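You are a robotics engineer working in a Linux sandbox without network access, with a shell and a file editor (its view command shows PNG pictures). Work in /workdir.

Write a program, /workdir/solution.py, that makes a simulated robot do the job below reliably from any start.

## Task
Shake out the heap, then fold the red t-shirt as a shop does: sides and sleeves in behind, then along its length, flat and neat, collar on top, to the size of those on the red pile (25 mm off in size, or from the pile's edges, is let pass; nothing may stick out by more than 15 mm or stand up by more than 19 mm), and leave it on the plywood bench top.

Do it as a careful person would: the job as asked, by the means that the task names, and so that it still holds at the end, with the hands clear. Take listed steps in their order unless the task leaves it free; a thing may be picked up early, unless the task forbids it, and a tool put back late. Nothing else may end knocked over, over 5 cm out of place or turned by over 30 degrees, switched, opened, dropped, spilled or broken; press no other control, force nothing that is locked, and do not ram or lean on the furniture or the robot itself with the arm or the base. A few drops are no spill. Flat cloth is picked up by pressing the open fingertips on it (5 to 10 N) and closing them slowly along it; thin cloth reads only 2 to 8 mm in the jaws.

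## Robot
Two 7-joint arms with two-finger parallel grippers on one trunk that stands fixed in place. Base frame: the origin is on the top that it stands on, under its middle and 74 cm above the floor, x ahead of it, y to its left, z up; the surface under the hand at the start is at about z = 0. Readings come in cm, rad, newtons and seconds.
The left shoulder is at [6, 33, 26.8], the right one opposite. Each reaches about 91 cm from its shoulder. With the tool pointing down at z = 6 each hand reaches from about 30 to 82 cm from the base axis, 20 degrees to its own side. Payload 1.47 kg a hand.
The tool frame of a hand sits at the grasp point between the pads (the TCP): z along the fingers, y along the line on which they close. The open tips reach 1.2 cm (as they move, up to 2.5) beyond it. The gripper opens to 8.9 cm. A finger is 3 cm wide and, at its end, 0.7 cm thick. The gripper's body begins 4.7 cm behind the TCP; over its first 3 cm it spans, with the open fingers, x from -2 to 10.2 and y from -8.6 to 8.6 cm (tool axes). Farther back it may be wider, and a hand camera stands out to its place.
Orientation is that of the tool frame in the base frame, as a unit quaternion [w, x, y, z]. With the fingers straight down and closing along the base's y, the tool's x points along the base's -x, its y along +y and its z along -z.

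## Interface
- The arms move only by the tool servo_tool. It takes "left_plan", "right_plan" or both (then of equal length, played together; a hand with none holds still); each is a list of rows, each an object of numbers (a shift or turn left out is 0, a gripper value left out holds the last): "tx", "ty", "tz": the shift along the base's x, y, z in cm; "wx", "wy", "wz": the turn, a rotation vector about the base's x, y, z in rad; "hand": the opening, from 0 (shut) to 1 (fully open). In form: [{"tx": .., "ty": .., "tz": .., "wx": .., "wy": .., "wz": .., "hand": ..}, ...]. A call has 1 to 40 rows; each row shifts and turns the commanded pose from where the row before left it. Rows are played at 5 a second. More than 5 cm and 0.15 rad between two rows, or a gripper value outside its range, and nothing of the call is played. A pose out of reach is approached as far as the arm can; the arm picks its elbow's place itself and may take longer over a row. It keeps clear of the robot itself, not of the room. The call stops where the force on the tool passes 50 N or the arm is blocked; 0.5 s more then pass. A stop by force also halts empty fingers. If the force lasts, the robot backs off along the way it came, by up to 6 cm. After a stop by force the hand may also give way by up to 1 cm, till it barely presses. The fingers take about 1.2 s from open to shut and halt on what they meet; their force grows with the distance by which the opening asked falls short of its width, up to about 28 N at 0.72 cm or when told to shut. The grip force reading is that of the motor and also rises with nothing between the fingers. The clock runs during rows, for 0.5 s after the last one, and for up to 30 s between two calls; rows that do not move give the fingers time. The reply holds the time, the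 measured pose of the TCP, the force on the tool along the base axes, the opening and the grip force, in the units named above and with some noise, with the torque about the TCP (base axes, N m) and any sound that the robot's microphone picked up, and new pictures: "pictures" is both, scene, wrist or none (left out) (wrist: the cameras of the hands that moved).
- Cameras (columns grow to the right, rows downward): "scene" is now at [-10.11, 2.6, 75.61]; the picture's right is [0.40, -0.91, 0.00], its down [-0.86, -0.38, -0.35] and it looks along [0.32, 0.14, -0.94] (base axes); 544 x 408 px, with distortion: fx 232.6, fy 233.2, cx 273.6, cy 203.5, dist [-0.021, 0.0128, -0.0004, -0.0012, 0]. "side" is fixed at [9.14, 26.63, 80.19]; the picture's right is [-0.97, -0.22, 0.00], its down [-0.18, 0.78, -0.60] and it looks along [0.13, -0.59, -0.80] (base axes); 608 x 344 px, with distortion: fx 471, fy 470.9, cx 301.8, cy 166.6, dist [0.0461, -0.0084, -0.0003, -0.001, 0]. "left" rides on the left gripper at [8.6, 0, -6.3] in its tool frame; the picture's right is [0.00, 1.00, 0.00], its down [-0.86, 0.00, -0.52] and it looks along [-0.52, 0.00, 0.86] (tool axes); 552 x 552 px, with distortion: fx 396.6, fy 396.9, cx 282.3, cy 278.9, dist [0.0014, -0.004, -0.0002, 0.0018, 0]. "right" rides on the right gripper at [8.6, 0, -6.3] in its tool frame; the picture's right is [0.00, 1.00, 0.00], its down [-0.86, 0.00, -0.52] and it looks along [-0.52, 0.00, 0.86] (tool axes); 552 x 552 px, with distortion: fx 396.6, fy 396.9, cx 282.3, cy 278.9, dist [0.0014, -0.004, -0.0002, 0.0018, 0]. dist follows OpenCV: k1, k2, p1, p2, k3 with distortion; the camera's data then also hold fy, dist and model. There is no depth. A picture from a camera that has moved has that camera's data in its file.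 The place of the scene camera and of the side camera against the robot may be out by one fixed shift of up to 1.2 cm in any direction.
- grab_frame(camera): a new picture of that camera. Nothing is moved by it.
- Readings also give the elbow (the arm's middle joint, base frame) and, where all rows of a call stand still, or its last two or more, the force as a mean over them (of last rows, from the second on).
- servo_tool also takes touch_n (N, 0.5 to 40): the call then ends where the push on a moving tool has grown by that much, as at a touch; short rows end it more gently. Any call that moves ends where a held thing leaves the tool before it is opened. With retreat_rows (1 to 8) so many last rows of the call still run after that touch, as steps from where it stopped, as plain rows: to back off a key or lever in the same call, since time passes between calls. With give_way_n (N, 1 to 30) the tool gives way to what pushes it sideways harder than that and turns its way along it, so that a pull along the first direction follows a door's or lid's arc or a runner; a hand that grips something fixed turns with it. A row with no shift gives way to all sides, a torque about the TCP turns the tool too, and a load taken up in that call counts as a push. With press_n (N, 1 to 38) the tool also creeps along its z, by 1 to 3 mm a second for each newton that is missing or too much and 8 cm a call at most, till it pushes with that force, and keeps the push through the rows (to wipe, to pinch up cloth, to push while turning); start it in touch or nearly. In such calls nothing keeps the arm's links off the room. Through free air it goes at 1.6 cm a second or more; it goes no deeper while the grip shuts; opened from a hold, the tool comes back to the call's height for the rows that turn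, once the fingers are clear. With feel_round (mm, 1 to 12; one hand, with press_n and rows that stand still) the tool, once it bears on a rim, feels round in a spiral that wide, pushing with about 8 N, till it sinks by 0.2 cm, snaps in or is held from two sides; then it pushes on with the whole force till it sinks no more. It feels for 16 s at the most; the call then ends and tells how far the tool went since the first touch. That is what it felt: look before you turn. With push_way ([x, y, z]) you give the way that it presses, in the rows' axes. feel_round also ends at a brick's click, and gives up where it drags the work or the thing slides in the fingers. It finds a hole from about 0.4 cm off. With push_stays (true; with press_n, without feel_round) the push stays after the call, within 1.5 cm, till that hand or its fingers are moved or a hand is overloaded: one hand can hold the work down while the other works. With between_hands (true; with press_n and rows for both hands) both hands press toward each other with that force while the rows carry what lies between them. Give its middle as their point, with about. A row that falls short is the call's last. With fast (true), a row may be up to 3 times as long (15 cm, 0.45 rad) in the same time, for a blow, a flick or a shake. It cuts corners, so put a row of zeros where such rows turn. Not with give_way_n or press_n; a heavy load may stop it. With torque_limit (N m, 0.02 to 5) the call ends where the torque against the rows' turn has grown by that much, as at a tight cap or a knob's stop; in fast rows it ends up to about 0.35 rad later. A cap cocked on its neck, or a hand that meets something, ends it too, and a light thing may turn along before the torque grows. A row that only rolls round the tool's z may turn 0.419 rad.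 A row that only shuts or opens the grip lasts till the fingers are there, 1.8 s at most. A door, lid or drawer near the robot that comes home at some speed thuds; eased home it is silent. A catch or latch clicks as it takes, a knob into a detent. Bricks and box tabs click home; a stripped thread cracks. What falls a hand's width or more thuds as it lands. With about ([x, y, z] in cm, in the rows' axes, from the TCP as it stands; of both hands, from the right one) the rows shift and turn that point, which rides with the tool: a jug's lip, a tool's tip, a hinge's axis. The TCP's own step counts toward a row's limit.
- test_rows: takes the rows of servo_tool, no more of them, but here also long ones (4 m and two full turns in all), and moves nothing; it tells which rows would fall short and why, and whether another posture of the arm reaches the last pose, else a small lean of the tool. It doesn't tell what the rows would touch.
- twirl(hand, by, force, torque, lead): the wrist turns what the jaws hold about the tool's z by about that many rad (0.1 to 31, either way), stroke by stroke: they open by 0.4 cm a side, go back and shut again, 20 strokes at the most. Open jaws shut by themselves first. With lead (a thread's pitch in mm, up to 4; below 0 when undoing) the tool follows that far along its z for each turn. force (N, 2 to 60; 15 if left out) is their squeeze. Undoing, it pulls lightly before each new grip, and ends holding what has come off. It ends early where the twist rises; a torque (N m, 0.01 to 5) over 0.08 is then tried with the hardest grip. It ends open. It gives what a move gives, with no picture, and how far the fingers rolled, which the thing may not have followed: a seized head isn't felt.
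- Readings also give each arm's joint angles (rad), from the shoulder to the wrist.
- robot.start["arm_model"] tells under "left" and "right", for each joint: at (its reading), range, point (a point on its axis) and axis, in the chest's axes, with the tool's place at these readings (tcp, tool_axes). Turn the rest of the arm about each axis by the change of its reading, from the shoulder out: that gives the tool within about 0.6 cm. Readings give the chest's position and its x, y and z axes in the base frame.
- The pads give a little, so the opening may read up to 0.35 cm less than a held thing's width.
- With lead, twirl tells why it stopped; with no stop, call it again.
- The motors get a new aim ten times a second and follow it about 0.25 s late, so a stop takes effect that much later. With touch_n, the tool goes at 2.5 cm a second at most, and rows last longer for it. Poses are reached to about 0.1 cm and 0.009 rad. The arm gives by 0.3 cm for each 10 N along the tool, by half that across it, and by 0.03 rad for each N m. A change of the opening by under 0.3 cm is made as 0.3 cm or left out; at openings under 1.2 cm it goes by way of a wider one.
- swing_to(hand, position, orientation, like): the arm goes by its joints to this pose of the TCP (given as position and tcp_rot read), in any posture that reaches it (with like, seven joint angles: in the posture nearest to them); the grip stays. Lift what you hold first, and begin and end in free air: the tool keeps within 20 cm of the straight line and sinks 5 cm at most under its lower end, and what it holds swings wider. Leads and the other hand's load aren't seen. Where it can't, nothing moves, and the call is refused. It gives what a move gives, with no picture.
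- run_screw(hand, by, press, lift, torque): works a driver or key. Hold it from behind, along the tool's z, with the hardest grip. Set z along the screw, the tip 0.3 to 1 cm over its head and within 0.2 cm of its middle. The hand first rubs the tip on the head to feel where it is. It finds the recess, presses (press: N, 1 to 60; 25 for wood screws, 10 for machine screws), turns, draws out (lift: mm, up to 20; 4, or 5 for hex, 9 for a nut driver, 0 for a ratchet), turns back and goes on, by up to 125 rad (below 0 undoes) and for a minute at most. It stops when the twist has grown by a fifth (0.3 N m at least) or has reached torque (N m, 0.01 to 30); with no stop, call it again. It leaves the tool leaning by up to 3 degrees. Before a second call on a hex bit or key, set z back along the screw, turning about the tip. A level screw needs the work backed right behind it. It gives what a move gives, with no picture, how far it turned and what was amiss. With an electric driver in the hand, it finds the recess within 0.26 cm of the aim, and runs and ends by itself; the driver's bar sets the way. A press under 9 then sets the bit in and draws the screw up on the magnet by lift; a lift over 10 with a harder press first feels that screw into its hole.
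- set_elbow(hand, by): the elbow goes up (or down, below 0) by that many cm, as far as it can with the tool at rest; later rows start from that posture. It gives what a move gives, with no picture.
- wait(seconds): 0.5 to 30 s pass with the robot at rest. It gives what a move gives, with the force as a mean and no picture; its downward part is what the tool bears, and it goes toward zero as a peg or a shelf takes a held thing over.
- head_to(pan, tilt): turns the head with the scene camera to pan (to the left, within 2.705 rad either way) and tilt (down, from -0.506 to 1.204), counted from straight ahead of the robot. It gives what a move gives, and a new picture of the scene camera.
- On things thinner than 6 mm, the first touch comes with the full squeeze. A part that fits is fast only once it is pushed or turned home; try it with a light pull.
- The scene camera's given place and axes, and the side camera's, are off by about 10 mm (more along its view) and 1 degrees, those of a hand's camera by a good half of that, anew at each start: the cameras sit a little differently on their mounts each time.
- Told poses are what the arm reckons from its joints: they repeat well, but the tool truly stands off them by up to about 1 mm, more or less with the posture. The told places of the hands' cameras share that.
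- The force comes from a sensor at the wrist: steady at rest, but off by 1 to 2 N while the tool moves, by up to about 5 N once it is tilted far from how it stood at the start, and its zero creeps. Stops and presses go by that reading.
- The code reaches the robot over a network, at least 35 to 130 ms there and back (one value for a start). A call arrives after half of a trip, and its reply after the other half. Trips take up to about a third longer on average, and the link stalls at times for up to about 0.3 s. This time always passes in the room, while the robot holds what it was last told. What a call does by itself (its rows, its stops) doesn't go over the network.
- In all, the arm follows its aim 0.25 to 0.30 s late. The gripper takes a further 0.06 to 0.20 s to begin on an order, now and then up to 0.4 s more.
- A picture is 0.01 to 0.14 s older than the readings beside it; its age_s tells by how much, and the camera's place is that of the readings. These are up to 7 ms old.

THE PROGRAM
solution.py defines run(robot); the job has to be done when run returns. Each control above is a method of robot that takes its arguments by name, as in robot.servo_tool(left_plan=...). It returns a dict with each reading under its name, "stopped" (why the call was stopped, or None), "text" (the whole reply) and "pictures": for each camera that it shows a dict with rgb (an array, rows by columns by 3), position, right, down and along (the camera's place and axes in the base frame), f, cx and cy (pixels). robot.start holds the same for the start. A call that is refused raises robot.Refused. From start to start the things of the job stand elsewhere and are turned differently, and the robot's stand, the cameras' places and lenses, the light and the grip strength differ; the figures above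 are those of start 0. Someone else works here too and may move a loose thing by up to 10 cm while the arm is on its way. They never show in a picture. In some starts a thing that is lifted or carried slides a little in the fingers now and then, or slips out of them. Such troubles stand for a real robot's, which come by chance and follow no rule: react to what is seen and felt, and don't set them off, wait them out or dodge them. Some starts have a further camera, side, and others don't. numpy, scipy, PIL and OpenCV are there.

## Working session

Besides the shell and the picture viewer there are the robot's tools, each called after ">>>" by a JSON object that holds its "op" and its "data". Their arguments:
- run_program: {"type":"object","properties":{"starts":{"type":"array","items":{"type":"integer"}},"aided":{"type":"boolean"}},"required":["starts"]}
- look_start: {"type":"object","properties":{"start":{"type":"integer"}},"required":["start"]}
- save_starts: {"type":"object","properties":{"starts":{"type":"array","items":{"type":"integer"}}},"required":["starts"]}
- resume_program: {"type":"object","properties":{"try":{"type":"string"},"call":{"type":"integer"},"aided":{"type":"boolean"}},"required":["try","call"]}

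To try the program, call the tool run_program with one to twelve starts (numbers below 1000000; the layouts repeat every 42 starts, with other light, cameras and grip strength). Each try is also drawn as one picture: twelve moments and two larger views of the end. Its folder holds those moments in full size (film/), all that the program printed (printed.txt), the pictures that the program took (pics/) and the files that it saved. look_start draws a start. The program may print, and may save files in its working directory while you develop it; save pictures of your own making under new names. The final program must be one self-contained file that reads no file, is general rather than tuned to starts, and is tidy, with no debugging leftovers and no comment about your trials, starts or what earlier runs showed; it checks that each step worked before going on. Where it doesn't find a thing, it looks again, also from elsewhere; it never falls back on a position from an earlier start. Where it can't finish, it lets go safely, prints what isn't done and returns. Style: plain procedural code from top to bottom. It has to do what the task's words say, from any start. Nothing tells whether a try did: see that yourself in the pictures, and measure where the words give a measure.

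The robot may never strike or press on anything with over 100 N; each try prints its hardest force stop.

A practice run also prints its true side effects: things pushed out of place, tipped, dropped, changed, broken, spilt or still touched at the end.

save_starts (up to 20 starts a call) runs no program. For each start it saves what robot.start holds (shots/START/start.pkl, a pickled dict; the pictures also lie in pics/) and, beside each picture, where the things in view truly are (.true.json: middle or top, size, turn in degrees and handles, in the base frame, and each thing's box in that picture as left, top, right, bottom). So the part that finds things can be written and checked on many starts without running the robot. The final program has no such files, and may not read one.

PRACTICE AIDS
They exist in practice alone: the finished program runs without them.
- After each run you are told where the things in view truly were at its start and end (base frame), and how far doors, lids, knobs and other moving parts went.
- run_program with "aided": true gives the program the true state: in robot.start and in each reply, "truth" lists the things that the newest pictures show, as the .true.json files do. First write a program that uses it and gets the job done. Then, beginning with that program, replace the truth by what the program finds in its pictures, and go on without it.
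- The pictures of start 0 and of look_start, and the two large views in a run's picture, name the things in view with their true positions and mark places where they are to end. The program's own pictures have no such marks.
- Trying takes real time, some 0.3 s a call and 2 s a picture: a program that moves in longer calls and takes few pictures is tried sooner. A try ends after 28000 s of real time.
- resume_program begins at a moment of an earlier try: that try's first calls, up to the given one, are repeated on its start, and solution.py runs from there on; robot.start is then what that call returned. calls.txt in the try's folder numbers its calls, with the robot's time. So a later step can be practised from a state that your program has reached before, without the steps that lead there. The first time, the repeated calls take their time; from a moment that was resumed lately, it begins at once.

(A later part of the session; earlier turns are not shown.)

```bash
cd /workdir; cat dev/p/4_cloth.py; cat dev/x_full.py dev/devhead.py
```

```text
# ---------------------------------------------------------------- handling cloth

TIPS = np.array([0.0, 0.0, 2.4])   # where the fingers end, in the tool frame
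AHEAD, LEFT = np.eye(3)[:2]


def tips(hand):
    p, R = pose(hand)
    return p + R @ TIPS


def holding(fingers, weight=0.3):
    """A rating of AXES for a hand that holds cloth: the fingers about along the given way, the camera not beneath them."""
    return weight * angle(FINGERS, fingers) + 40 * over(-CAMERA_SIDE[:, 2])


def lead(keys, step):
    """Legs of one row each that lead the fingertips through keys. A key holds a point by hand, and may hold a rating of AXES."""
    hands = [hand for hand in HANDS if hand in keys[0]]
    ways, dislikes = {hand: [tips(hand)] for hand in hands}, {hand: [] for hand in hands}
    for key in keys:
        count = int(max(np.linalg.norm(key[hand] - ways[hand][-1]) for hand in hands) / key.get("step", step)) + 1
        for hand in hands:
            ways[hand] += list(np.linspace(ways[hand][-1], key[hand], count + 1)[1:])
            dislikes[hand] += [key.get("rating", holding(-UP))] * count
    return [dict(leg, step=14.0) for leg in choose_poses({hand: ways[hand][1:] for hand in hands}, dislikes, TIPS, 120.0)]


def let_go(*hands):
    """Legs that open hands a little."""
    return [{"open": dict.fromkeys(hands, 3.5), "rows": 3}]


def release(*hands):
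    """Legs that open hands and draw them away from the cloth."""
    return let_go(*hands) + [dict({hand: shifted(hand, 7 * UP - 4 * pose(hand)[1][:, 2]) for hand in hands if tips(hand)[2] < 15}, step=4.0)]


def look_down(robot, middle, first=()):
    """Two pictures from above of the bench round y = middle. The legs first are played beforehand."""
    eyes, dislikes = {}, {}
    for hand in HANDS:
        eyes[hand] = [np.array([45.0, middle + 18.0 * SIDE[hand], 56.0])]
        gaze = np.array([0.5 * ROOM["side_fold"] + 10.0, middle + 15.0 * SIDE[hand], 0.0]) - eyes[hand][0]
        dislikes[hand] = [2 * angle(GAZE, gaze) + 0.6 * off_line(JAW_LINE, AHEAD)]
    return list(move(robot, *first, *choose_poses(eyes, dislikes, LENS), pictures="wrist").values())


def look_at(robot, hand, near, first=()):
    """A picture from above of the bench round near. The legs first are played beforehand."""
    eye = at_height(near + 11.0 * AHEAD + 9.0 * SIDE[hand] * LEFT, 52.0)
    dislike = 2 * angle(GAZE, at_height(near + 4.0 * AHEAD, 0.0) - eye) + 0.3 * off_line(JAW_LINE, LEFT)
    other = next((leg[OTHER[hand]] for leg in first[::-1] if OTHER[hand] in leg), pose(OTHER[hand]))
    station = options_at(hand, eye, dislike, LENS, 300)
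    pick = easiest_way(hand, [station], [posture(OTHER[hand], *other)[0]], 3.0)[0]
    return [move(robot, *first, {hand: (station["p"][pick], station["R"][pick])}, pictures="wrist")[hand]]


def shirt_in(pictures):
    """The points of the bench that the shirt covers, those of its rim, and how much of the bench round each of these it covers."""
    points = grid(np.arange(5.0, ROOM["far"] + 8, 0.25), np.arange(*ROOM["ends"], 0.25), 0.5)
    low, high = ROOM["boxes"]["pile"]
    on_pile = ((points > low - 1.5) & (points < high + 1.5)).all(-1)
    parts = blobs(cleaned((merged(pictures, red, points) > 0.45) & ~on_pile, 3), 1000)
    if not parts:
        raise Mishap("the shirt was not seen")
    mask = parts[0].astype(np.uint8)
    columns, rows = max(cv2.findContours(mask, cv2.RETR_EXTERNAL, cv2.CHAIN_APPROX_NONE)[0], key=len)[:, 0].T
    disc = cv2.getStructuringElement(cv2.MORPH_ELLIPSE, (41, 41)).astype(np.float32)
    fill = cv2.filter2D(mask.astype(np.float32), -1, disc / disc.sum(), borderType=cv2.BORDER_CONSTANT)
    points[..., 2] = 0.0
    return {"points": points[parts[0]], "rim": points[rows, columns], "fill": fill[rows, columns], "pictures": pictures}


def corner_of(shirt, way):
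    """The corner of the lying shirt that is farthest along way, the sharper the better, and the direction from it inward."""
    tip = shirt["rim"][(shirt["rim"] @ unit(np.asarray(way, float)) - 14 * shirt["fill"]).argmax()]
    return tip, unit(shirt["points"][np.linalg.norm(shirt["points"] - tip, axis=1) < 6.0].mean(0) - tip)


def pinch(robot, grips, opening=4.5):
    """Pick up cloth from the bench, and tell whether it is held. grips gives, by hand, the place and the line of the jaws."""
    upright = 0.6 * angle(FINGERS, -UP) + 2000 * abs(JAW_LINE[:, 2]) + 200 * over(-0.3 - CAMERA_SIDE[:, 2])
    ways = {hand: [at_height(point, 0.7)] for hand, (point, _) in grips.items()}
    dislikes = {hand: [upright + 1.5 * off_line(JAW_LINE, line)] for hand, (_, line) in grips.items()}
    poses = {hand: (p + 1.5 * abs(R[2, 0]) * UP, R) for hand, (p, R) in choose_poses(ways, dislikes, TIPS)[0].items()}
    move(robot, dict({hand: (p + 9 * UP, R) for hand, (p, R) in poses.items()}, open=dict.fromkeys(grips, opening)),
         dict({hand: (p + 2 * UP, R) for hand, (p, R) in poses.items()}, step=4.0), dict(poses, step=2.0), pictures=DEV.get('pics', 'none'))
    try:  # DEV
        move(robot, {"rows": 2}, {"open": dict.fromkeys(grips, 0.0)}, {}, press_n=7.0, push_way=[0, 0, -1], pictures=DEV.get('pics', 'none'))
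    except robot.Refused:  # DEV
        for hand in grips: move(robot, {"rows": 2}, {"open": {hand: 0.0}}, {}, press_n=7.0, push_way=[0, 0, -1], pictures=DEV.get('pics', 'none'))  # DEV
    return all(map(holds, grips))


def take_corner(robot, hand, near, way, first):
    """Take with one hand the corner of the lying shirt, close to near, that is farthest along way."""
    for _ in range(3):
        tip, inward = corner_of(shirt_in(look_at(robot, hand, near, first)), way)
        log('  corner', tip, inward)  # DEV
        if np.linalg.norm((tip - near)[:2]) > 32:
            raise Mishap("the shirt's corner does not lie where it was put down")
        if pinch(robot, {hand: (tip + 2.8 * inward, np.cross(UP, inward))}):
            ROOM["newest"] = hand
            log_grip(hand)  # DEV
            return tip
        near, first = tip, release(hand)
    raise Mishap("the fingers did not catch the shirt's corner")


# ---------------------------------------------------------------- shaking out

def pick_up(robot):
    """Take a part of the heap that sticks out far and that a hand gets at easily. Gives that hand."""
    shirt = shirt_in(look_down(robot, 0.5 * ROOM["middle"], release(*HANDS)))
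    choices = []
    for turn in np.radians(np.arange(0, 360, 20)):
        tip, inward = corner_of(shirt, [np.cos(turn), np.sin(turn), 0])
        point = tip + 3.0 * inward
        bulk = (np.linalg.norm(shirt["points"] - tip, axis=1) < 7.0).sum() / 16
        bulk += sum(over(40 - 6 * np.linalg.norm(point - missed)) for missed in ROOM["missed"])
        for hand in HANDS:
            cost = strain(hand, *easy_pose(hand, at_height(point, 3.0)))[0] + 0.2 * over(25 - point[0])
            choices.append((bulk + 10 * cost + 0.2 * np.linalg.norm(point - shoulder_of(hand)), hand, point, inward))
    _, hand, point, inward = min(choices, key=lambda choice: choice[0])
    ROOM["missed"].append(point)
    move(robot, {OTHER[hand]: rest_pose(OTHER[hand])})
    if not pinch(robot, {hand: (point, np.cross(UP, inward))}, 6.0):
        raise Mishap("the fingers did not catch the heap")
    ROOM["missed"].clear()
    return hand


def take_lowest(robot, holder):
    """Let the shirt hang from one hand, trail its lowest end onto the bench and take that with the other.

    Gives about how much cloth there is between the hands.
    """
    hand, side = OTHER[holder], SIDE[holder]
    end = np.array([min(56.0, ROOM["far"] - 9.0), np.clip(ROOM["middle"] + 26.0 * side, *ROOM["free"] + [6, -6]), 0.0])
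    start = np.array([27.0, np.clip(end[1] - 44.0 * side, -20.0, 20.0), 0.0])
    travel = end - start
    wait = np.array([45.0, start[1] - 34.0 * side, 40.0])
    way = [at_height(0.5 * (tips(holder) + start), max(45.0, tips(holder)[2])), at_height(start, 84.0), at_height(start, 82.0),
           at_height(start + 0.7 * travel, 82.0 - 0.62 * np.linalg.norm(travel)), at_height(end, 34.0)]
    first = let_go(hand) + lead([{holder: point, hand: wait} for point in way], 8.0)
    tip = take_corner(robot, hand, start + 10 * unit(travel), -travel, first)
    return np.linalg.norm(end - tip) + 34.0


def level(span, x, y, z):
    """A key with both hands level, span apart."""
    return {hand: np.array([x, y + SIDE[hand] * span / 2, z]) for hand in HANDS}


def shake(robot, span, y, z):
    """Raise the shirt in both hands, span apart at first, draw it taut and shake it.

    Gives the length of the held edge, and how deep the shirt hangs near each hand.
    """
    move(robot, *lead([level(span, 45.0, y, z), dict(level(span + 16, 45.0, y, z), step=99.0)], 8.0)[:-1])
    apart = {hand: shifted(hand, min(14.0, 42.0 - span / 2) * SIDE[hand] * LEFT) for hand in HANDS}
    scene = move(robot, dict(apart, step=0.5), touch_n=3.0, pictures="scene")["scene"]
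    length, depths = np.linalg.norm(tips("left") - tips("right")), {}
    for hand in HANDS:
        drop, inward = np.meshgrid(np.arange(4.0, 50.0), np.arange(12.0, 22.0))
        seen = sample(scene, red(scene), tips(hand) - inward[..., None] * SIDE[hand] * LEFT - drop[..., None] * UP)
        depths[hand] = np.median(np.where(seen > 0.5, drop, 0).max(1))
    log('  length', length, depths); log_grip('left'); log_grip('right')  # DEV
    jerks = [dict({hand: shifted(hand, -by * SIDE[hand] * LEFT + dz * UP) for hand in HANDS}, step=14.0) for by, dz in ((4, -10), (1, 0))]
    move(robot, *jerks * 2, {}, pictures=DEV.get('pics', 'none'))
    if not all(map(holds, HANDS)):
        raise Mishap("the shirt slipped while it was shaken")
    return length, depths


def change_grip(robot, hand, span, y, depth, near, way):
    """Lay the shirt, which hangs by depth, with its lowest part toward the robot, and take a corner there with one hand."""
    keys = [level(span, 25.0, y, depth + 4), level(span, 32.0, y, depth - 6), level(span, 52.0, y, depth - 25)]
    move(robot, *lead(keys, 7.0), pictures=DEV.get('pics', 'none'))
    p, R = shifted(hand, -10.0 * SIDE[hand] * LEFT)
    first = [{hand: (p, R), "step": 7.0}] + let_go(hand) + [{hand: (p + 9 * UP - 4 * AHEAD, R), "step": 7.0}]
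    take_corner(robot, hand, np.array([26.0, y + near, 0.0]), way, first)


def take_side(robot):
    """Get the shirt, however it lies or is held, into the hands by a hem corner and the sleeve of that side."""
    hem, collar, way, free = ROOM["hem_hand"], ROOM["collar_hand"], ROOM["way"], ROOM["free"]
    if not any(map(holds, HANDS)):
        take_lowest(robot, pick_up(robot))
    holder = ROOM["newest"] if holds(ROOM["newest"]) else OTHER[ROOM["newest"]]
    y = np.clip(0.0, *free + [24, -24])
    length, depths = shake(robot, np.clip(take_lowest(robot, holder) - 12.0, 40.0, 64.0), y, 58.0)
    if length < 66 or max(depths.values()) < 1.25 * min(depths.values()):
        raise Mishap("the shirt does not hang by a hem corner and the sleeve across from it")
    at_hem = min(HANDS, key=depths.get)
    change_grip(robot, collar, length - 2, y, 44.0, 10.0 * SIDE[at_hem], [-1, 0.15 * SIDE[at_hem], 0])
    if at_hem == collar:
        y = np.clip(-12.0 * way, *free + [24, -24])
        length, depths = shake(robot, 46.0, y, 60.0)
        if min(depths.values()) < 30:
            raise Mishap("the shirt does not hang by its sleeves")
        change_grip(robot, hem, length - 2, y, 49.0, 20.0 * way, [-1, 0.9 * way, 0])


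# ---------------------------------------------------------------- folding

def lay_and_fold(robot, span):
    """Lay the shirt, held by a hem corner and the sleeve of that side, away from the robot, and fold that side in."""
    hem, collar, way, fold = ROOM["hem_hand"], ROOM["collar_hand"], ROOM["way"], ROOM["side_fold"]
    flaps = {hem: (BODY_WIDTH - ROOM["size"][1]) / 2 - 1.0, collar: (SLEEVE_SPAN - ROOM["size"][1]) / 2 - 2.0}
    y = {hem: ROOM["middle"] - way * (LENGTH / 2 - 1.5)}
    y[collar] = y[hem] + way * np.sqrt(span ** 2 - (flaps[collar] - flaps[hem]) ** 2)
    forward = holding(0.8 * AHEAD - UP, 0.6)

    def key(x_hem, z_hem, x_collar, z_collar, shift=0.0, **more):
        return {hem: np.array([x_hem, y[hem] + way * shift, z_hem]), collar: np.array([x_collar, y[collar] + way * shift, z_collar]), **more}

    unfolded = {hand: fold + flaps[hand] for hand in HANDS}
    stop = min(fold + 5.0, ROOM["high"][0] - 3.0)
    keys = [key(25, 65, 24, 65, 4), key(28, 58, 29, 58, 4), key(unfolded[hem] - 44, 39, unfolded[collar] - 46, 39, 3),
            key(unfolded[hem] - 17, 20, unfolded[collar] - 19, 23), key(stop, 5.0, stop, 17.0, rating=forward)]
    for t, h in ((0, 0.75), (0.5, 0.55), (0.85, 0.25), (1, 0)):
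        keys.append(key(fold - t * flaps[hem], 2.0 + h * flaps[hem], fold - t * flaps[collar], 2.0 + h * flaps[collar], rating=forward, step=4.5))
    move(robot, *lead(keys, 6.5), pictures=DEV.get('pics', 'none'))


def far_edge(shirt):
    """A point on the lying shirt's far edge, the way along it toward the collar, and the way across, toward the robot."""
    rim = shirt["rim"]
    rows = np.unique(rim[:, 1])
    rows = rows[(rows > rows.min() + 7) & (rows < rows.max() - 9)][::4]
    slope, offset = np.polyfit(rows, [rim[rim[:, 1] == y, 0].max() for y in rows], 1)
    along = unit(np.array([slope, 1.0, 0.0]))
    return np.array([offset, 0.0, 0.0]), ROOM["way"] * along, np.cross(UP, along)


def take_near_side(robot, shirt):
    """Pinch the hem corner and the sleeve that lie toward the robot."""
    origin, along, across = far_edge(shirt)
    grips = {}
    for hand, way in ((ROOM["hem_hand"], across - along), (ROOM["collar_hand"], across + 0.25 * along)):
        tip, inward = corner_of(shirt, way)
        log('  near corner', hand, tip, inward, 'across', dot(tip - origin, across), 'along', dot(tip - origin, along))  # DEV
        if DEV['var']['jaws'] == 0: grips[hand] = tip + 2.8 * inward, np.cross(UP, inward)  # DEV
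        elif DEV['var']['jaws'] == 1: grips[hand] = tip + 1.8 * inward, inward  # DEV
        else: grips[hand] = tip + 2.4 * inward + 0.3 * across, across  # DEV
    if not pinch(robot, grips):
        raise Mishap("the fingers did not catch the shirt's near side")


def fold_near_side(robot, shirt):
    origin, along, across = far_edge(shirt)
    take_near_side(robot, shirt)
    ways = {}
    for hand in HANDS:
        flap = dot(tips(hand) - origin, across) - ROOM["size"][1]
        ways[hand] = [at_height(tips(hand) - t * flap * across, 2.0 + h * flap) for t, h in ((0.2, 0.35), (0.6, 0.6), (1, 0.7), (1.5, 0.55), (1.85, 0.25), (2, 0))]
        log('  flap', hand, flap)  # DEV
    keys = [{"left": left, "right": right, "rating": holding(DEV['var']['lean'] * across - UP, 0.6)} for left, right in zip(ways["left"], ways["right"])]
    move(robot, *lead(keys, 4.9), pictures=DEV.get('pics', 'none'))


def fold_length(robot, shirt):
    """Take the strip by its shoulders, draw it into place and turn its upper part over onto the lower."""
    shirt = shirt["points"]
    strip = rectangle(shirt)
    along = strip["axis"] * np.sign(strip["axis"][1] * ROOM["way"])
    across = np.cross(UP, along * ROOM["way"])
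    top = (shirt @ along).max()
    grips = {}
    for hand, side in ((ROOM["collar_hand"], 1), (ROOM["hem_hand"], -1)):
        lane = shirt[abs((shirt - strip["middle"]) @ across - side * (strip["width"] / 2 - DEV['var']['inset'])) < 0.7]
        grips[hand] = lane[(lane @ along).argmax()] - 2.5 * along, along
    if not pinch(robot, grips, 6.5):
        raise Mishap("the fingers did not catch the shirt's shoulders")
    arm = ROOM["size"][0] - (top - np.mean([tips(hand) @ along for hand in HANDS]))
    middle = np.array([min(strip["middle"][0], ROOM["far"] - 3.0 - strip["width"] / 2), ROOM["last_fold"], 0.0])
    apart = np.linalg.norm(tips("left") - tips("right"))
    places = {ROOM["collar_hand"]: middle - apart / 2 * AHEAD, ROOM["hem_hand"]: middle + apart / 2 * AHEAD}
    along = ROOM["way"] * LEFT
    log('  strip', strip['length'], strip['width'], 'arm', arm, 'apart', apart)  # DEV
    over_pile = ROOM["way"] * ROOM["last_fold"] + arm > (ROOM["way"] * ROOM["free"]).max()
    high = 19.0 if over_pile else 6.0
    drawn = {hand: places[hand] + along * np.sqrt(arm ** 2 - 0.6 * high ** 2) + high * UP for hand in HANDS}
    peak = max(DEV['var']['peak'], high - 4)
    keys = [{hand: at_height(tips(hand), high - 2) for hand in HANDS}, drawn, drawn]
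    for t, h in ((0.5, 1), (-0.3, 1), (-0.7, 0.7), (-0.92, 0.3), (-1, 0)):
        keys.append(dict({hand: places[hand] + t * arm * along + (2.0 + h * peak) * UP for hand in HANDS}, rating=holding(0.5 * along - UP)))
    move(robot, *lead(keys, 5.0), pictures=DEV.get('pics', 'none'))


def run(robot):
    robot = Logged(robot)
    NOW.update(robot.start)
    rng = np.random.default_rng(int(robot.start['pictures']['scene']['rgb'].sum()))
    DEV['var'] = dict(jaws=int(rng.integers(3)), lean=float(rng.choice([0, 0.6])), inset=float(rng.choice([2.2, 3.5])), peak=float(rng.choice([6, 10, 16])))
    DEV['split'] = dict(lay_and_fold=3, fold_near_side=2, fold_length=3)
    log(DEV['var'])
    ROOM.update(arms=robot.start["arm_model"], rounds=0, missed=[], newest='left', low=np.array([-20., -60, -0.5]), high=np.array([66., 51, 200]), boxes={'pole': (np.array([-12., -4, 0]), np.array([6., 4, 80]))})
    unwind(robot)
    survey(robot)
    plan_work()
    basket, pile = ROOM['basket'], ROOM['pile']
    foot, axis = basket['middle'], basket['axis']
    for _ in range(3):
        try:
            parked = carry_basket(robot, foot, axis, at_height(pile['middle'], pile['top'] + 1.0)); break
        except Mishap as mishap:
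            log('MISHAP', mishap)
            hand = min(HANDS, key=lambda hand: tips(hand)[2])
            move(robot, *release(hand))
            foot, axis = find_basket(robot, at_height(tips(hand), 0))
    set_box('basket', basket['corners'] + (parked - basket['middle'])[:2], parked[2] + basket['top'])
    NOW.update(robot.head_to(pan=np.radians(0.4 * ROOM['middle']), tilt=0.8))
    del ROOM['boxes']['heap']
    DEV['pics'] = 'both'
    t0 = NOW['clock']
    while NOW['clock'] < t0 + 110:
        log('STATE', NOW['clock'], [hand for hand in HANDS if holds(hand)])
        try:
            take_side(robot)
            for _ in range(2):
                length, depths = shake(robot, 40.0, ROOM['middle'] - 2 * ROOM['way'], 70.0)
                if not 44 < length < 58: raise Mishap('not the side')
                lay_and_fold(robot, length - 2)
                shirt = shirt_in(look_down(robot, ROOM['middle'], release(*HANDS)))
                log('  front up', true_front_up())
                if not true_front_up() or NOW['clock'] > t0 + 115 or _: break
                take_near_side(robot, shirt)
            fold_near_side(robot, shirt)
            shirt = shirt_in(look_down(robot, ROOM['middle'], release(*HANDS)))
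            fold_length(robot, shirt)
            look_down(robot, ROOM['last_fold'] - ROOM['way'] * 18, release(*HANDS))
            robot.grab_frame(camera='scene')
            break
        except Mishap as mishap:
            log('MISHAP', mishap)
            move(robot, dict({hand: shifted(hand, max(0, 8 - tips(hand)[2]) * UP) for hand in HANDS}, step=4.0), pictures='scene')
import time as _time, sys as _sys, pickle as _pickle
np.set_printoptions(suppress=True, precision=1, linewidth=200)
DEV = {'n': 0, 'last': {}, 'truth': {}}
def log(*a):
    with open('log.txt', 'a') as f:
        print(*a, file=f)
def truth(name='red t-shirt'):
    for k, v in DEV['truth'].items():
        if k.startswith(name): return v
def _note(r, tag, args=None):
    t = _time.time()
    log(f"#{DEV['n']} [{t-DEV.setdefault('t0',t):5.0f} cpu {_time.process_time():.1f}] {r.get('clock')} {tag} {r.get('stopped') or ''} {'WARN ' + str(DEV['warn']) if DEV.get('warn') else ''} {'SOUND '+str([l for l in r['text'].splitlines() if 'sound' in l or 'heard' in l]) if ('sound' in r['text'] or 'heard' in r['text']) else ''}")
    with open('calls.pkl', 'ab') as f:
        _pickle.dump(dict({k: v for k, v in r.items() if k != 'pictures'}, n=DEV['n'], tag=tag, args=args, pictures={c: {k: v for k, v in p.items() if k != 'rgb'} for c, p in (r.get('pictures') or {}).items()},
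                          ROOM=dict(ROOM) if r.get('pictures') else None), f)
    DEV['n'] += 1; DEV['warn'] = {}
    for h in HANDS:
        if h + '_position' not in r: continue
        v = np.r_[r[h + '_joint angles'], r[h + '_grip_width']]
        if h not in DEV['last'] or np.abs(v - DEV['last'][h]).max() > 0.01:
            log(f"    {h[0]} {r[h+'_position']} F {r.get(h+'_mean force', r[h+'_wrist_force'])} w {r[h+'_grip_width']}/{r[h+'_grasp_force']} q {[round(v,1) for v in r[h+'_joint angles']]} el {[round(v) for v in r[h+'_elbow']]} off {np.linalg.norm(posture(h, np.array(r[h+'_position']), Rotation.from_quat(np.roll(r[h+'_tcp_rot'], -1)).as_matrix())[0][2] - r[h+'_elbow']):.0f} tilt {angle(Rotation.from_quat(np.roll(r[h+'_tcp_rot'], -1)).as_matrix()[:,2], -UP):.0f}")
        DEV['last'][h] = v
    if r.get('pictures'):
        for th in r.get('truth', []):
            DEV['truth'][th['name']] = th
            if th['name'] == 'red t-shirt': log('    T', th['own_corners'], 'neck', th['neck'], 'open', th['lies_open'], 'top', th['top_z'], {k: v for k, v in th.items() if k not in ('name', 'own_corners', 'neck', 'lies_open', 'top_z', 'box', 'corners', 'centre')} or '')
            if th['name'].startswith('washing') and th['centre'] != DEV.get('basket'):
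                DEV['basket'] = th['centre']; log('    B', th['centre'], th['yaw'], 'tilt', th['tilt'])
class Logged:
    def __init__(s, robot):
        s._r = robot; s.start = robot.start; s.Refused = robot.Refused
        _note(robot.start, 'start')
    def __getattr__(s, name):
        f = getattr(s._r, name)
        def call(**k):
            fr = _sys._getframe(1); names = []
            while fr and fr.f_code.co_name != 'run' and len(names) < 4:
                names.append(fr.f_code.co_name); fr = fr.f_back
            n = len(k.get('left_plan') or k.get('right_plan') or [])
            try: r = f(**k)
            except s.Refused as e:
                log('REFUSED', name, names, e); raise
            _note(r, f"{name if name != 'servo_tool' else str(n)+'rows'} {'<'.join(x for x in names if x != 'move')}", k)
            return r
        return call
def log_plan(hand, depth, short, balls, clash, way):
    v = {'walls': (depth.max(), 0.5), 'short': (short.max(), 2.5), 'clash': (clash, 2)}
    for name, (low, high) in ROOM['boxes'].items():
        d = over(BALL_RADII - np.linalg.norm(over(low - balls) + over(balls - high), axis=-1))[..., 3:].max(0)
        v[f'{name}/{d.argmax()+3}'] = d.max(), 1.0
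    W = DEV.setdefault('warn', {})
    for k, (x, lim) in v.items():
        if x > lim: W[hand[0] + ' ' + k] = max(round(float(x), 1), W.get(hand[0] + ' ' + k, 0))
    if way[1]: W[hand[0] + ' long'] = 1
def log_grip(hand):
    if not truth(): return
    d = np.linalg.norm(np.array(truth()['own_corners']) - tips(hand), axis=1)
    log('  grip', hand, ['H0', 'H1', 'S1', 'S0'][d.argmin()], round(d.min(), 1))
def true_front_up():
    c = np.array(truth()['own_corners'])
    return np.cross(c[1] - c[0], np.array(truth()['neck']) - c[:2].mean(0))[2] > 0
```

```bash
cd /workdir; cat dev/mock.py dev/patch_full.py dev/replay.py dev/tops.py dev/corners.py dev/lg.py; ls runs; nproc; free -g
```

```text
"""joint-level mock: python3 dev/mock.py START [patch.py]  (catches exceptions, reports near hits)"""
import pickle, os, copy, sys, json, glob
src=open(os.environ.get('SOL','/workdir/solution.py')).read(); os.makedirs('/tmp/mock',exist_ok=True); os.chdir('/tmp/mock')
if os.path.exists('log.txt'): os.remove('log.txt')
exec(src)
PULL=float(os.environ.get('PULL',0.0))
def _rodr(axis, a):
    x, y, z = axis
    K = np.array([[0, -z, y], [z, 0, -x], [-y, x, 0]])
    return np.eye(3) + np.sin(a) * K + (1 - np.cos(a)) * K @ K
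def _fk(m, q):
    R, t = np.eye(3), np.array([0, 0, 26.8]); pts, axes = [], []
    for k in range(7):
        p, a = np.array(m['point'][k]), np.array(m['axis'][k]); a = a / np.linalg.norm(a)
        pts.append(R @ p + t); axes.append(R @ a)
        Q = _rodr(a, q[k] - m['at'][k]); t = t + R @ (p - Q @ p); R = R @ Q
    return R @ np.array(m['tcp']) + t, R @ np.array(m['tool_axes']).T, np.array(pts), np.array(axes)
def _ik(m,q,p,R,n=4,pull=0):
    lim=np.array(m['range'])
    for it in range(n):
        pp,RR,pts,axes=_fk(m,q)
        e=np.r_[p-pp,30*Rotation.from_matrix(R@RR.T).as_rotvec()]
        J=np.r_[np.cross(axes,pp-pts).T,30*axes.T]
        dq=J.T@np.linalg.solve(J@J.T+1*np.eye(6),e)
        if pull and it==0:
            nv=np.linalg.svd(J)[2][-1]; dq=dq-pull*nv*(nv@((q-lim.mean(1))/(lim[:,1]-lim[:,0])**2*37))
        q=np.clip(q+dq*min(1,0.3/(np.abs(dq).max()+1e-9)),lim[:,0]+.02,lim[:,1]-.02)
    pp,RR,pts,axes=_fk(m,q)
    return q,np.linalg.norm(np.r_[p-pp,30*Rotation.from_matrix(R@RR.T).as_rotvec()]),pts
class M:
    class Refused(Exception): pass
    def __init__(s,i):
        s.start=pickle.load(open(f'/workdir/shots/{i}/start.pkl','rb'))
        th={}
        for f in glob.glob(f'/workdir/shots/{i}/pics/*.true.json'):
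            for t in json.load(open(f))['things']: th[t['name']]=t
        b=th['plywood bench top']['top']; s.bench=b
        if not any(k.startswith('folded') for k in th):
            th['folded']={'name':'folded','centre':[20,b[1]-40,3.7] if b[0]>25 else [36,b[1]+34,3.7],'yaw':90,'size':[28.6,37.2,2]}
        s.start['truth']=list(th.values()); s.th=th
        s.r=copy.deepcopy(s.start); s.m=s.start['arm_model']; s.B=b[0]<25
    def out(s): return s.r
    def put(s,h,p,R,q=None):
        x,y,z,w=Rotation.from_matrix(R).as_quat()
        s.r[h+'_position']=np.round(p,2).tolist(); s.r[h+'_tcp_rot']=[w,x,y,z]
        q,e,pts=_ik(s.m[h],np.array(s.r[h+'_joint angles'] if q is None else q),np.array(p),R,4,PULL)
        s.r[h+'_joint angles']=q.tolist(); s.r[h+'_elbow']=pts[3].tolist()
        return e,pts
    def get(s,h):
        w,x,y,z=s.r[h+'_tcp_rot']; return np.array(s.r[h+'_position']),Rotation.from_quat([x,y,z,w]).as_matrix()
    def swing_to(s,hand,position,orientation,like=None):
        w,x,y,z=orientation; s.put(hand,position,Rotation.from_quat([x,y,z,w]).as_matrix(),like); s.r['clock']+=3.5; return s.out()
    def set_elbow(s,hand,by):
        p,R=s.get(hand); m=s.m[hand]; q=np.array(s.r[hand+'_joint angles']); z0=_fk(m,q)[2][3][2]
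        for it in range(100):
            pp,RR,pts,axes=_fk(m,q); nv=np.linalg.svd(np.r_[np.cross(axes,pp-pts).T,30*axes.T])[2][-1]
            c=[_ik(m,q+d*nv,p,R) for d in (-.05,.05)]; b=max(c,key=lambda c:c[2][3][2])
            if b[2][3][2]<pts[3][2]+0.02 or pts[3][2]>z0+by: break
            q=b[0]
        s.put(hand,p,R,q); s.r['clock']+=1.5; return s.out()
    def head_to(s,**k): s.r['clock']+=1.3; return s.out()
    def wait(s,**k): return s.out()
    def grab_frame(s,camera): return s.out()
    def servo_tool(s,left_plan=None,right_plan=None,fast=False,**k):
        plans={h:pl for h,pl in (('left',left_plan),('right',right_plan)) if pl}
        n=len(left_plan or right_plan); assert 1<=n<=40
        assert not (fast and 'press_n' in k)
        bad={}
        def warn(key,v,i):
            if v>0 and v>bad.get(key,(0,0))[0]: bad[key]=(round(float(v),1),i)
        for i in range(n):
            balls={}
            for h in HANDS:
                p,R=s.get(h)
                if h in plans:
                    row=plans[h][i]
                    d=np.array([row.get(a,0) for a in('tx','ty','tz')]);w=np.array([row.get(a,0) for a in('wx','wy','wz')])
                    assert np.linalg.norm(d)<=(15 if fast else 5) and np.linalg.norm(w)<=(.45 if fast else .15),(d,w)
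                    s.put(h,p+d/2,Rotation.from_rotvec(w/2).as_matrix()@R)
                    p,R=p+d,Rotation.from_rotvec(w).as_matrix()@R
                    e,pts=s.put(h,p,R); warn(h+' short',e-1,i)
                    if 'hand' in row:
                        assert 0<=row['hand']<=1
                        s.r[h+'_grip_width']=max(row['hand']*8.88,0.4); s.r[h+'_grasp_force']=25 if row['hand']<0.04 else 0
                else: pts=_fk(s.m[h],np.array(s.r[h+'_joint angles']))[2]
                sh,el,wr=np.array([6,33*SIDE[h],26.8]),pts[3],pts[5]
                B=np.r_[[sh+t*(el-sh) for t in (.3,.65,1)],[el+t*(wr-el) for t in (.35,.7,1)],p+HAND_BALLS@R.T]
                balls[h]=B; rad=BALL_RADII[-len(B):]
                if s.B: warn(h+' backwall',-10.5-el[0],i); warn(h+' sidewall',(B[:,1]+rad+1).max()-(s.bench[1]+69),i)
                else: warn(h+' farwall',(B[:,0]+rad).max()-(s.bench[0]+39),i); warn(h+' sidewall',(s.bench[1]-69)-(B[:,1]-rad-1).min(),i)
                warn(h+' table',(rad-B[:,2]).max(),i); warn(h+' j7',abs(s.r[h+'_joint angles'][6])-2.9,i)
            warn('arms',-(np.linalg.norm(balls['left'][:,None]-balls['right'],axis=-1)-rad[:,None]-rad).min(),i)
        s.r['clock']=round(s.r['clock']+0.2*n+0.6,1)
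        if bad: log('  !!',bad,'of',n)
        return s.out()
if __name__=='__main__':
    ROBOT=M(int(sys.argv[1]))
    if len(sys.argv)>2: exec(open(sys.argv[2]).read())
    run(ROBOT)
exec(open('/workdir/dev/patch_survey.py').read())
def find_basket(robot,near):
    look_closely(robot,near,near[2]); return near,_b['axis']
_S={}
def _poly(P):
    g=grid(np.arange(0,90,.25),np.arange(-100,100,.25),0.0); m=np.zeros(g.shape[:2],np.uint8)
    cv2.fillPoly(m,[np.array([[(y+100)*4,x*4] for x,y in P],np.int32)],1)
    c,r=cv2.findContours(m,0,1)[0][0][:,0].T
    return dict(points=g[m>0],rim=g[r,c],fill=np.zeros(len(r)),pictures=[])
def shirt_in(pictures):
    c=sys._getframe(1); w,m,f=ROOM['way'],ROOM['middle'],ROOM['side_fold']
    if c.f_code.co_name=='take_corner':
        n,d=c.f_locals['near'],-unit(np.array(c.f_locals['way'],float)); n=n-(4 if c.f_back.f_code.co_name=='change_grip' else 8)*d; e=np.cross(UP,d)
        return _poly([n[:2],(n+20*d+15*e)[:2],(n+20*d-15*e)[:2]])
    if c.f_code.co_name=='pick_up':
        h=np.array(ROBOT.th['red t-shirt']['centre']); return _poly([(h[0]+12*np.cos(a),h[1]+12*np.sin(a)) for a in np.arange(0,6.2,.7)])
    U=lambda u:m+w*(u-31)
    if _S['last']=='lay': return _poly([(f,U(0)),(f,U(60)),(f-23,U(62)),(f-35,U(57)),(f-46,U(50)),(f-41,U(36)),(f-36,U(38)),(f-36,U(0))])
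    return _poly([(f,U(0)),(f,U(60)),(f-6,U(62)),(f-22,U(62)),(f-28,U(60)),(f-28,U(0))])
def _wrap(f,tag):
    def g(*a): r=f(*a); _S['last']=tag; return r
    return g
lay_and_fold=_wrap(lay_and_fold,'lay'); fold_near_side=_wrap(fold_near_side,'near')
def true_front_up():
    _S['f']=_S.get('f',0)+1; return os.environ.get('FL','0')=='1' and _S['f']<=2
def log_grip(h): pass
_st=M.servo_tool
def _servo(s,**k):
    if k.get('touch_n')==3.0:
        L={58:75,60:59,70:51}[_S['z']]; n=max(1,int(L-np.linalg.norm(tips('left')-tips('right'))))
        for h in HANDS: k[h+'_plan']=k[h+'_plan'][:n]
    r=_st(s,**k)
    return r
M.servo_tool=_servo
_sh=shake
def shake(robot,span,y,z):
    _S['z']=int(z); l,d=_sh(robot,span,y,z)
    h=ROOM['collar_hand' if os.environ.get('SW','0')=='1' else 'hem_hand']
    return l,({h:18,OTHER[h]:32} if z==58 else dict(left=45,right=45))
for h in HANDS: ROBOT.r[h+'_grasp_force']=0
_lc=look_closely
def look_closely(*a):
    r=_lc(*a)
    for h in HANDS: ROBOT.r[h+'_grasp_force']=NOW[h+'_grasp_force']=0
    return r
"""load pictures of a run as the program sees them: calls = open_run('009_start1'); calls[n]['pictures'][cam]"""
import json,re,ast,cv2,numpy as np,pickle,os,glob,sys
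os.makedirs('/tmp/mock',exist_ok=True); _src=open('/workdir/solution.py').read(); os.chdir('/tmp/mock')
exec(_src)
log=print
def open_run(d,load=True):
    d=d if d.startswith('/') else '/workdir/runs/'+d
    calls=[]
    with open(d+'/calls.pkl','rb') as f:
        while True:
            try: calls.append(pickle.load(f))
            except Exception: break
    files={c:sorted(glob.glob(d+f'/pics/*_{c}.png')) for c in ('left','right','scene','side')}
    cur={}
    for r in calls:
        cur=dict(cur,**{k:v for k,v in r.items() if k not in('pictures','ROOM')})
        r['T']=next((t for t in r.get('truth',[]) if t['name']=='red t-shirt'),None)
        for c,p in r['pictures'].items():
            f=files[c].pop(0) if files[c] else None
            p.update(name=c,readings=cur,file=f,n=r['n'])
            if load and f: p['rgb']=cv2.imread(f)[...,::-1].copy()
    NOW.update(calls[0]); ROOM.clear(); ROOM.update([r['ROOM'] for r in calls if r['ROOM'] is not None][-1])
    return calls
def at_call(calls,n):
    for r in calls[:n+1]: NOW.update({k:v for k,v in r.items() if k not in('pictures','ROOM')})
def sheet(ims,cols,out='/workdir/dev/t.png',scale=1):
    ims=[cv2.resize(i,None,fx=scale,fy=scale,interpolation=cv2.INTER_AREA if scale<1 else cv2.INTER_CUBIC) for i in ims]
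    h=max(i.shape[0] for i in ims); w=max(i.shape[1] for i in ims); rows=(len(ims)+cols-1)//cols
    o=np.zeros((rows*h,cols*w,3),np.uint8)
    for k,im in enumerate(ims):
        if im.ndim==2: im=np.dstack([im]*3)
        y=k//cols*h;x=k%cols*w;o[y:y+im.shape[0],x:x+im.shape[1]]=im
    cv2.imwrite(out,o[...,::-1])
def label(im,t,y=14):
    im=np.ascontiguousarray(im); cv2.putText(im,str(t),(3,y),0,0.5,(255,255,0),1); return im
"""python3 dev/tops.py RUN 'start:call,call ...' | start:@tagpart  -> top views"""
exec(open('/workdir/dev/replay.py').read())
def top(r,xr=(10,76),yr=None,step=0.2,z=0.5,cams=('left','right')):
    ps=[p for c,p in r['pictures'].items() if c in cams]
    c=r['T']['centre'][1] if r['T'] else np.mean([p['position'][1] for p in ps])
    yr=yr or (c+42,c-42)
    pts=grid(np.arange(xr[1],xr[0],-step),np.arange(yr[0],yr[1],-step),z)
    L=np.array([np.dstack([sample(p,p['rgb'][...,k].astype(np.float32),pts) for k in range(3)]) for p in ps])
    d=np.array([np.linalg.norm(pts-np.array(p['position']),axis=-1) for p in ps])+1e3*np.isnan(L[...,0])
    im=np.nan_to_num(np.take_along_axis(L,d.argmin(0)[None,...,None],0)[0]); im=np.ascontiguousarray((255*(im/255)**0.7).astype(np.uint8))
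    if r['T']:
        for nm,q in zip(['H0','H1','S1','S0','N'],r['T']['own_corners']+[r['T']['neck']]):
            u=(int((yr[0]-q[1])/step),int((xr[1]-q[0])/step)); cv2.circle(im,u,2,(0,255,255),-1); cv2.putText(im,nm,(u[0]+3,u[1]),0,0.35,(0,255,255),1)
    return im
if __name__=='__main__':
    run_=sys.argv[1]; ims=[]
    for a in sys.argv[2].split():
        s,w=a.split(':'); calls=open_run(f'{run_}_start{s}')
        ns=[r['n'] for r in calls if w[1:] in r['tag'] and ('left' in r['pictures'] or 'right' in r['pictures'])] if w[0]=='@' else [int(x) for x in w.split(',')]
        if w[0]=='@': ns=ns[int(os.environ.get('SKIP',0)):]
        for n in ns:
            r=calls[n]; at_call(calls,n)
            if os.environ.get('CAM'): ims+=[label(r['pictures'][c]['rgb'],f'{s} #{n} {c} {r["tag"]}') for c in os.environ['CAM'].split(',') if c in r['pictures']]
            else: ims.append(label(top(r,step=float(os.environ.get('STEP',0.2))),f'{s} #{n} {r["tag"]}'))
    sheet(ims,int(os.environ.get('COLS',4)),scale=float(os.environ.get('SC',1)))
"""python3 dev/corners.py RUN TAG starts...: top views at the look_at calls with the place where the hand then pinched"""
__name__='m'; exec(open('/workdir/dev/tops.py').read())
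ims=[]; step=float(os.environ.get('STEP',0.25)); XR=(8,68)
for s in sys.argv[3:]:
    calls=open_run(f'{sys.argv[1]}_start{s}')
    for r in calls:
        if sys.argv[2] in r['tag'] and 'look' in r['tag'] and r['pictures']:
            at_call(calls,r['n']); c=np.mean([p['position'][1] for k,p in r['pictures'].items() if k in HANDS]); yr=(c+38,c-38)
            im=top(r,XR,yr,step); t=''
            nx=[q for q in calls[r['n']+1:r['n']+5] if 'pinch' in q['tag'] and 'elbow' not in q['tag']][:2]
            if len(nx)==2:
                at_call(calls,nx[0]['n'])
                for h in HANDS:
                    if tips(h)[2]<4:
                        p,R=pose(h); a,b=[tips(h)+k*R[:,1]*NOW[h+'_grip_width']/2 for k in (1,-1)]
                        cv2.line(im,*[(int((yr[0]-q[1])/step),int((XR[1]-q[0])/step)) for q in (a,b)],(255,255,255),2); t+=f" {nx[1][h+'_grip_width']}/{nx[1][h+'_grasp_force']}"
            ims.append(label(im,f'{s} #{r["n"]}{t}'))
sheet(ims,int(os.environ.get('COLS',6)))
import pickle,glob,numpy as np
def calls(d):
    c=[];f=open(f'/workdir/runs/{d}/calls.pkl','rb')
    while True:
        try:c.append(pickle.load(f))
        except Exception:break
    return c
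004_start11
005_start1
006_start1
006_start16
006_start2
006_start3
007_start1
007_start11
007_start13
007_start16
007_start19
007_start2
007_start3
007_start5
008_start0
008_start1
008_start11
008_start15
008_start17
008_start19
008_start21
008_start23
008_start25
008_start28
008_start39
008_start6
009_start0
009_start1
009_start11
009_start15
009_start17
009_start19
009_start2
009_start21
009_start23
009_start39
009_start5
009_start6
010_start0
010_start1
010_start11
010_start15
010_start17
010_start19
010_start2
010_start21
010_start23
010_start39
010_start5
010_start6
011_start15
011_start19
011_start21
011_start23
011_start39
011_start57
011_start61
011_start63
011_start65
011_start81
012_start0
012_start1
012_start11
012_start15
012_start17
012_start19
012_start2
012_start21
012_start23
012_start39
012_start5
012_start6
2
               total        used        free      shared  buff/cache   available
Mem:               3           0           3           0           0           3
Swap:              0           0           0
```

```bash
cd /workdir; cat shots/0/pics/000_scene.true.json | python3 -m json.tool | head -150; ls runs/012_start0; cat runs/012_start0/printed.txt | tail -30
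```

```text
{
    "time_s": 0.0,
    "things": [
        {
            "name": "plywood bench top",
            "top": [
                34.0,
                -22.0,
                0.0
            ],
            "size": [
                138.0,
                78.0
            ],
            "yaw": -90.0
        },
        {
            "name": "red t-shirt",
            "centre": [
                18.6,
                -5.4,
                4.6
            ],
            "corners": [
                [
                    10.6,
                    -14.9,
                    0.5
                ],
                [
                    23.2,
                    -17.1,
                    1.0
                ],
                [
                    27.4,
                    3.2,
                    6.8
                ],
                [
                    9.1,
                    4.8,
                    1.5
                ]
            ],
            "top_z": 14.1,
            "own_corners": [
                [
                    8.8,
                    -1.1,
                    0.2
                ],
                [
                    12.0,
                    -3.0,
                    0.2
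                ],
                [
                    9.0,
                    -9.3,
                    3.0
                ],
                [
                    9.1,
                    -8.0,
                    0.4
                ]
            ],
            "lies_open": 0.13,
            "neck": [
                24.5,
                -7.5,
                7.9
            ],
            "box": [
                286,
                175,
                363,
                247
            ]
        },
        {
            "name": "washing basket",
            "centre": [
                46.3,
                27.1,
                4.3
            ],
            "size": [
                30.0,
                23.0,
                8.5
            ],
            "yaw": 151.0,
            "tilt": 0,
            "foot_top_z": [
                0.0,
                8.5
            ],
            "box": [
                221,
                73,
                319,
                161
            ]
        }
    ]
}
calls.pkl
calls.txt
film
film.png
log.txt
pics
printed.txt
solution.py
```

View /workdir/runs/012_start2/film.png

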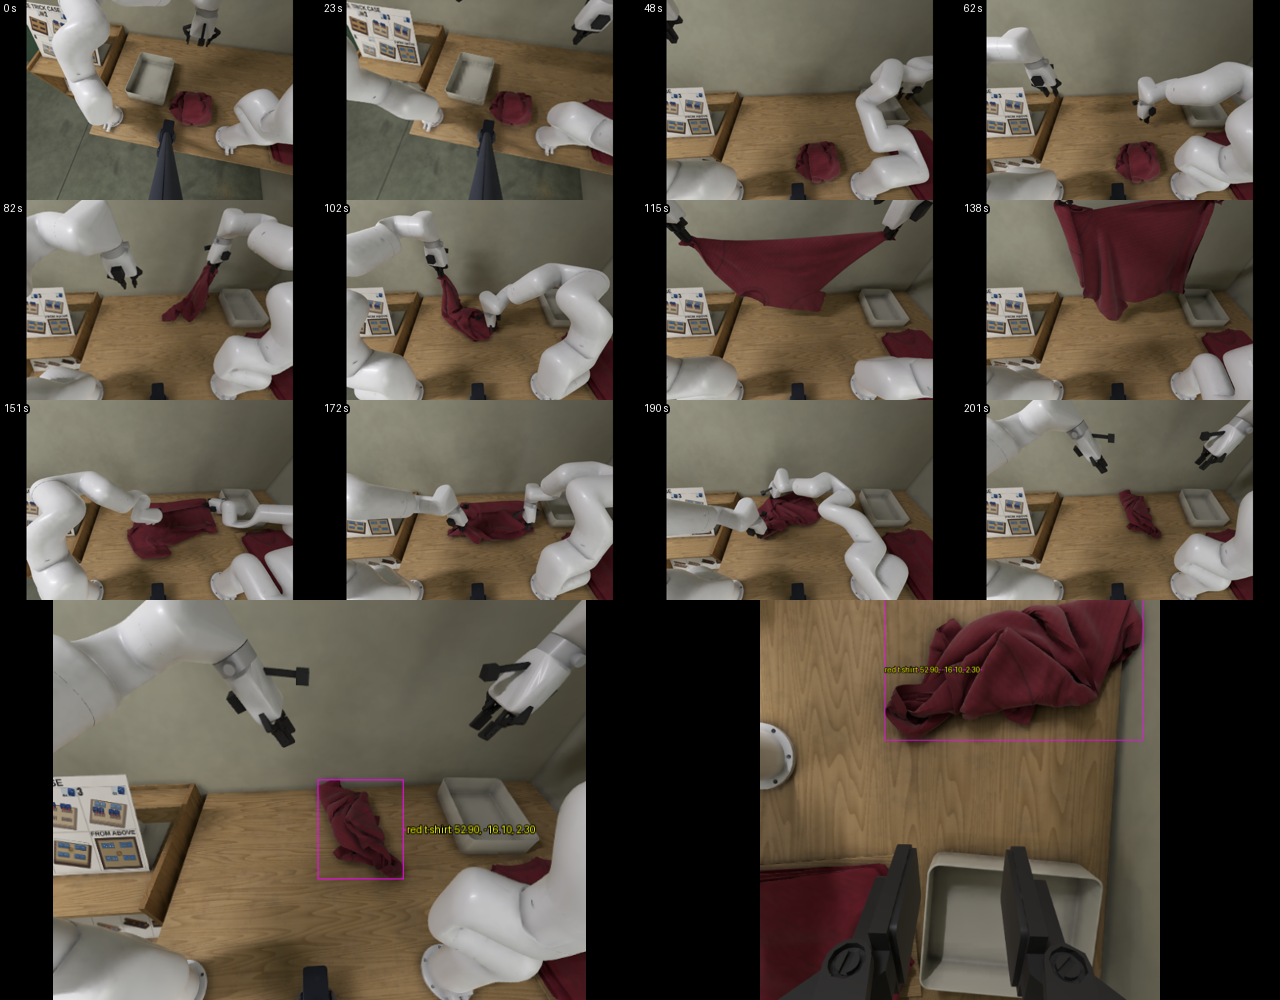

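```bash
cd /workdir; export OPENBLAS_NUM_THREADS=1; COLS=3 STEP=0.16 python3 dev/tops.py 010 '0:60 17:65'; cp dev/t.png dev/t_a.png; COLS=3 STEP=0.16 python3 dev/tops.py 012 '2:45 5:32'; python3 - <<'E'
import cv2,numpy as np
a=cv2.imread('/workdir/dev/t_a.png');b=cv2.imread('/workdir/dev/t.png')
w=min(a.shape[1],b.shape[1])*2//3
cv2.imwrite('/workdir/dev/t.png',np.r_[a[:,:w],b[:,:w]])
E
```

```text
(no output)
```

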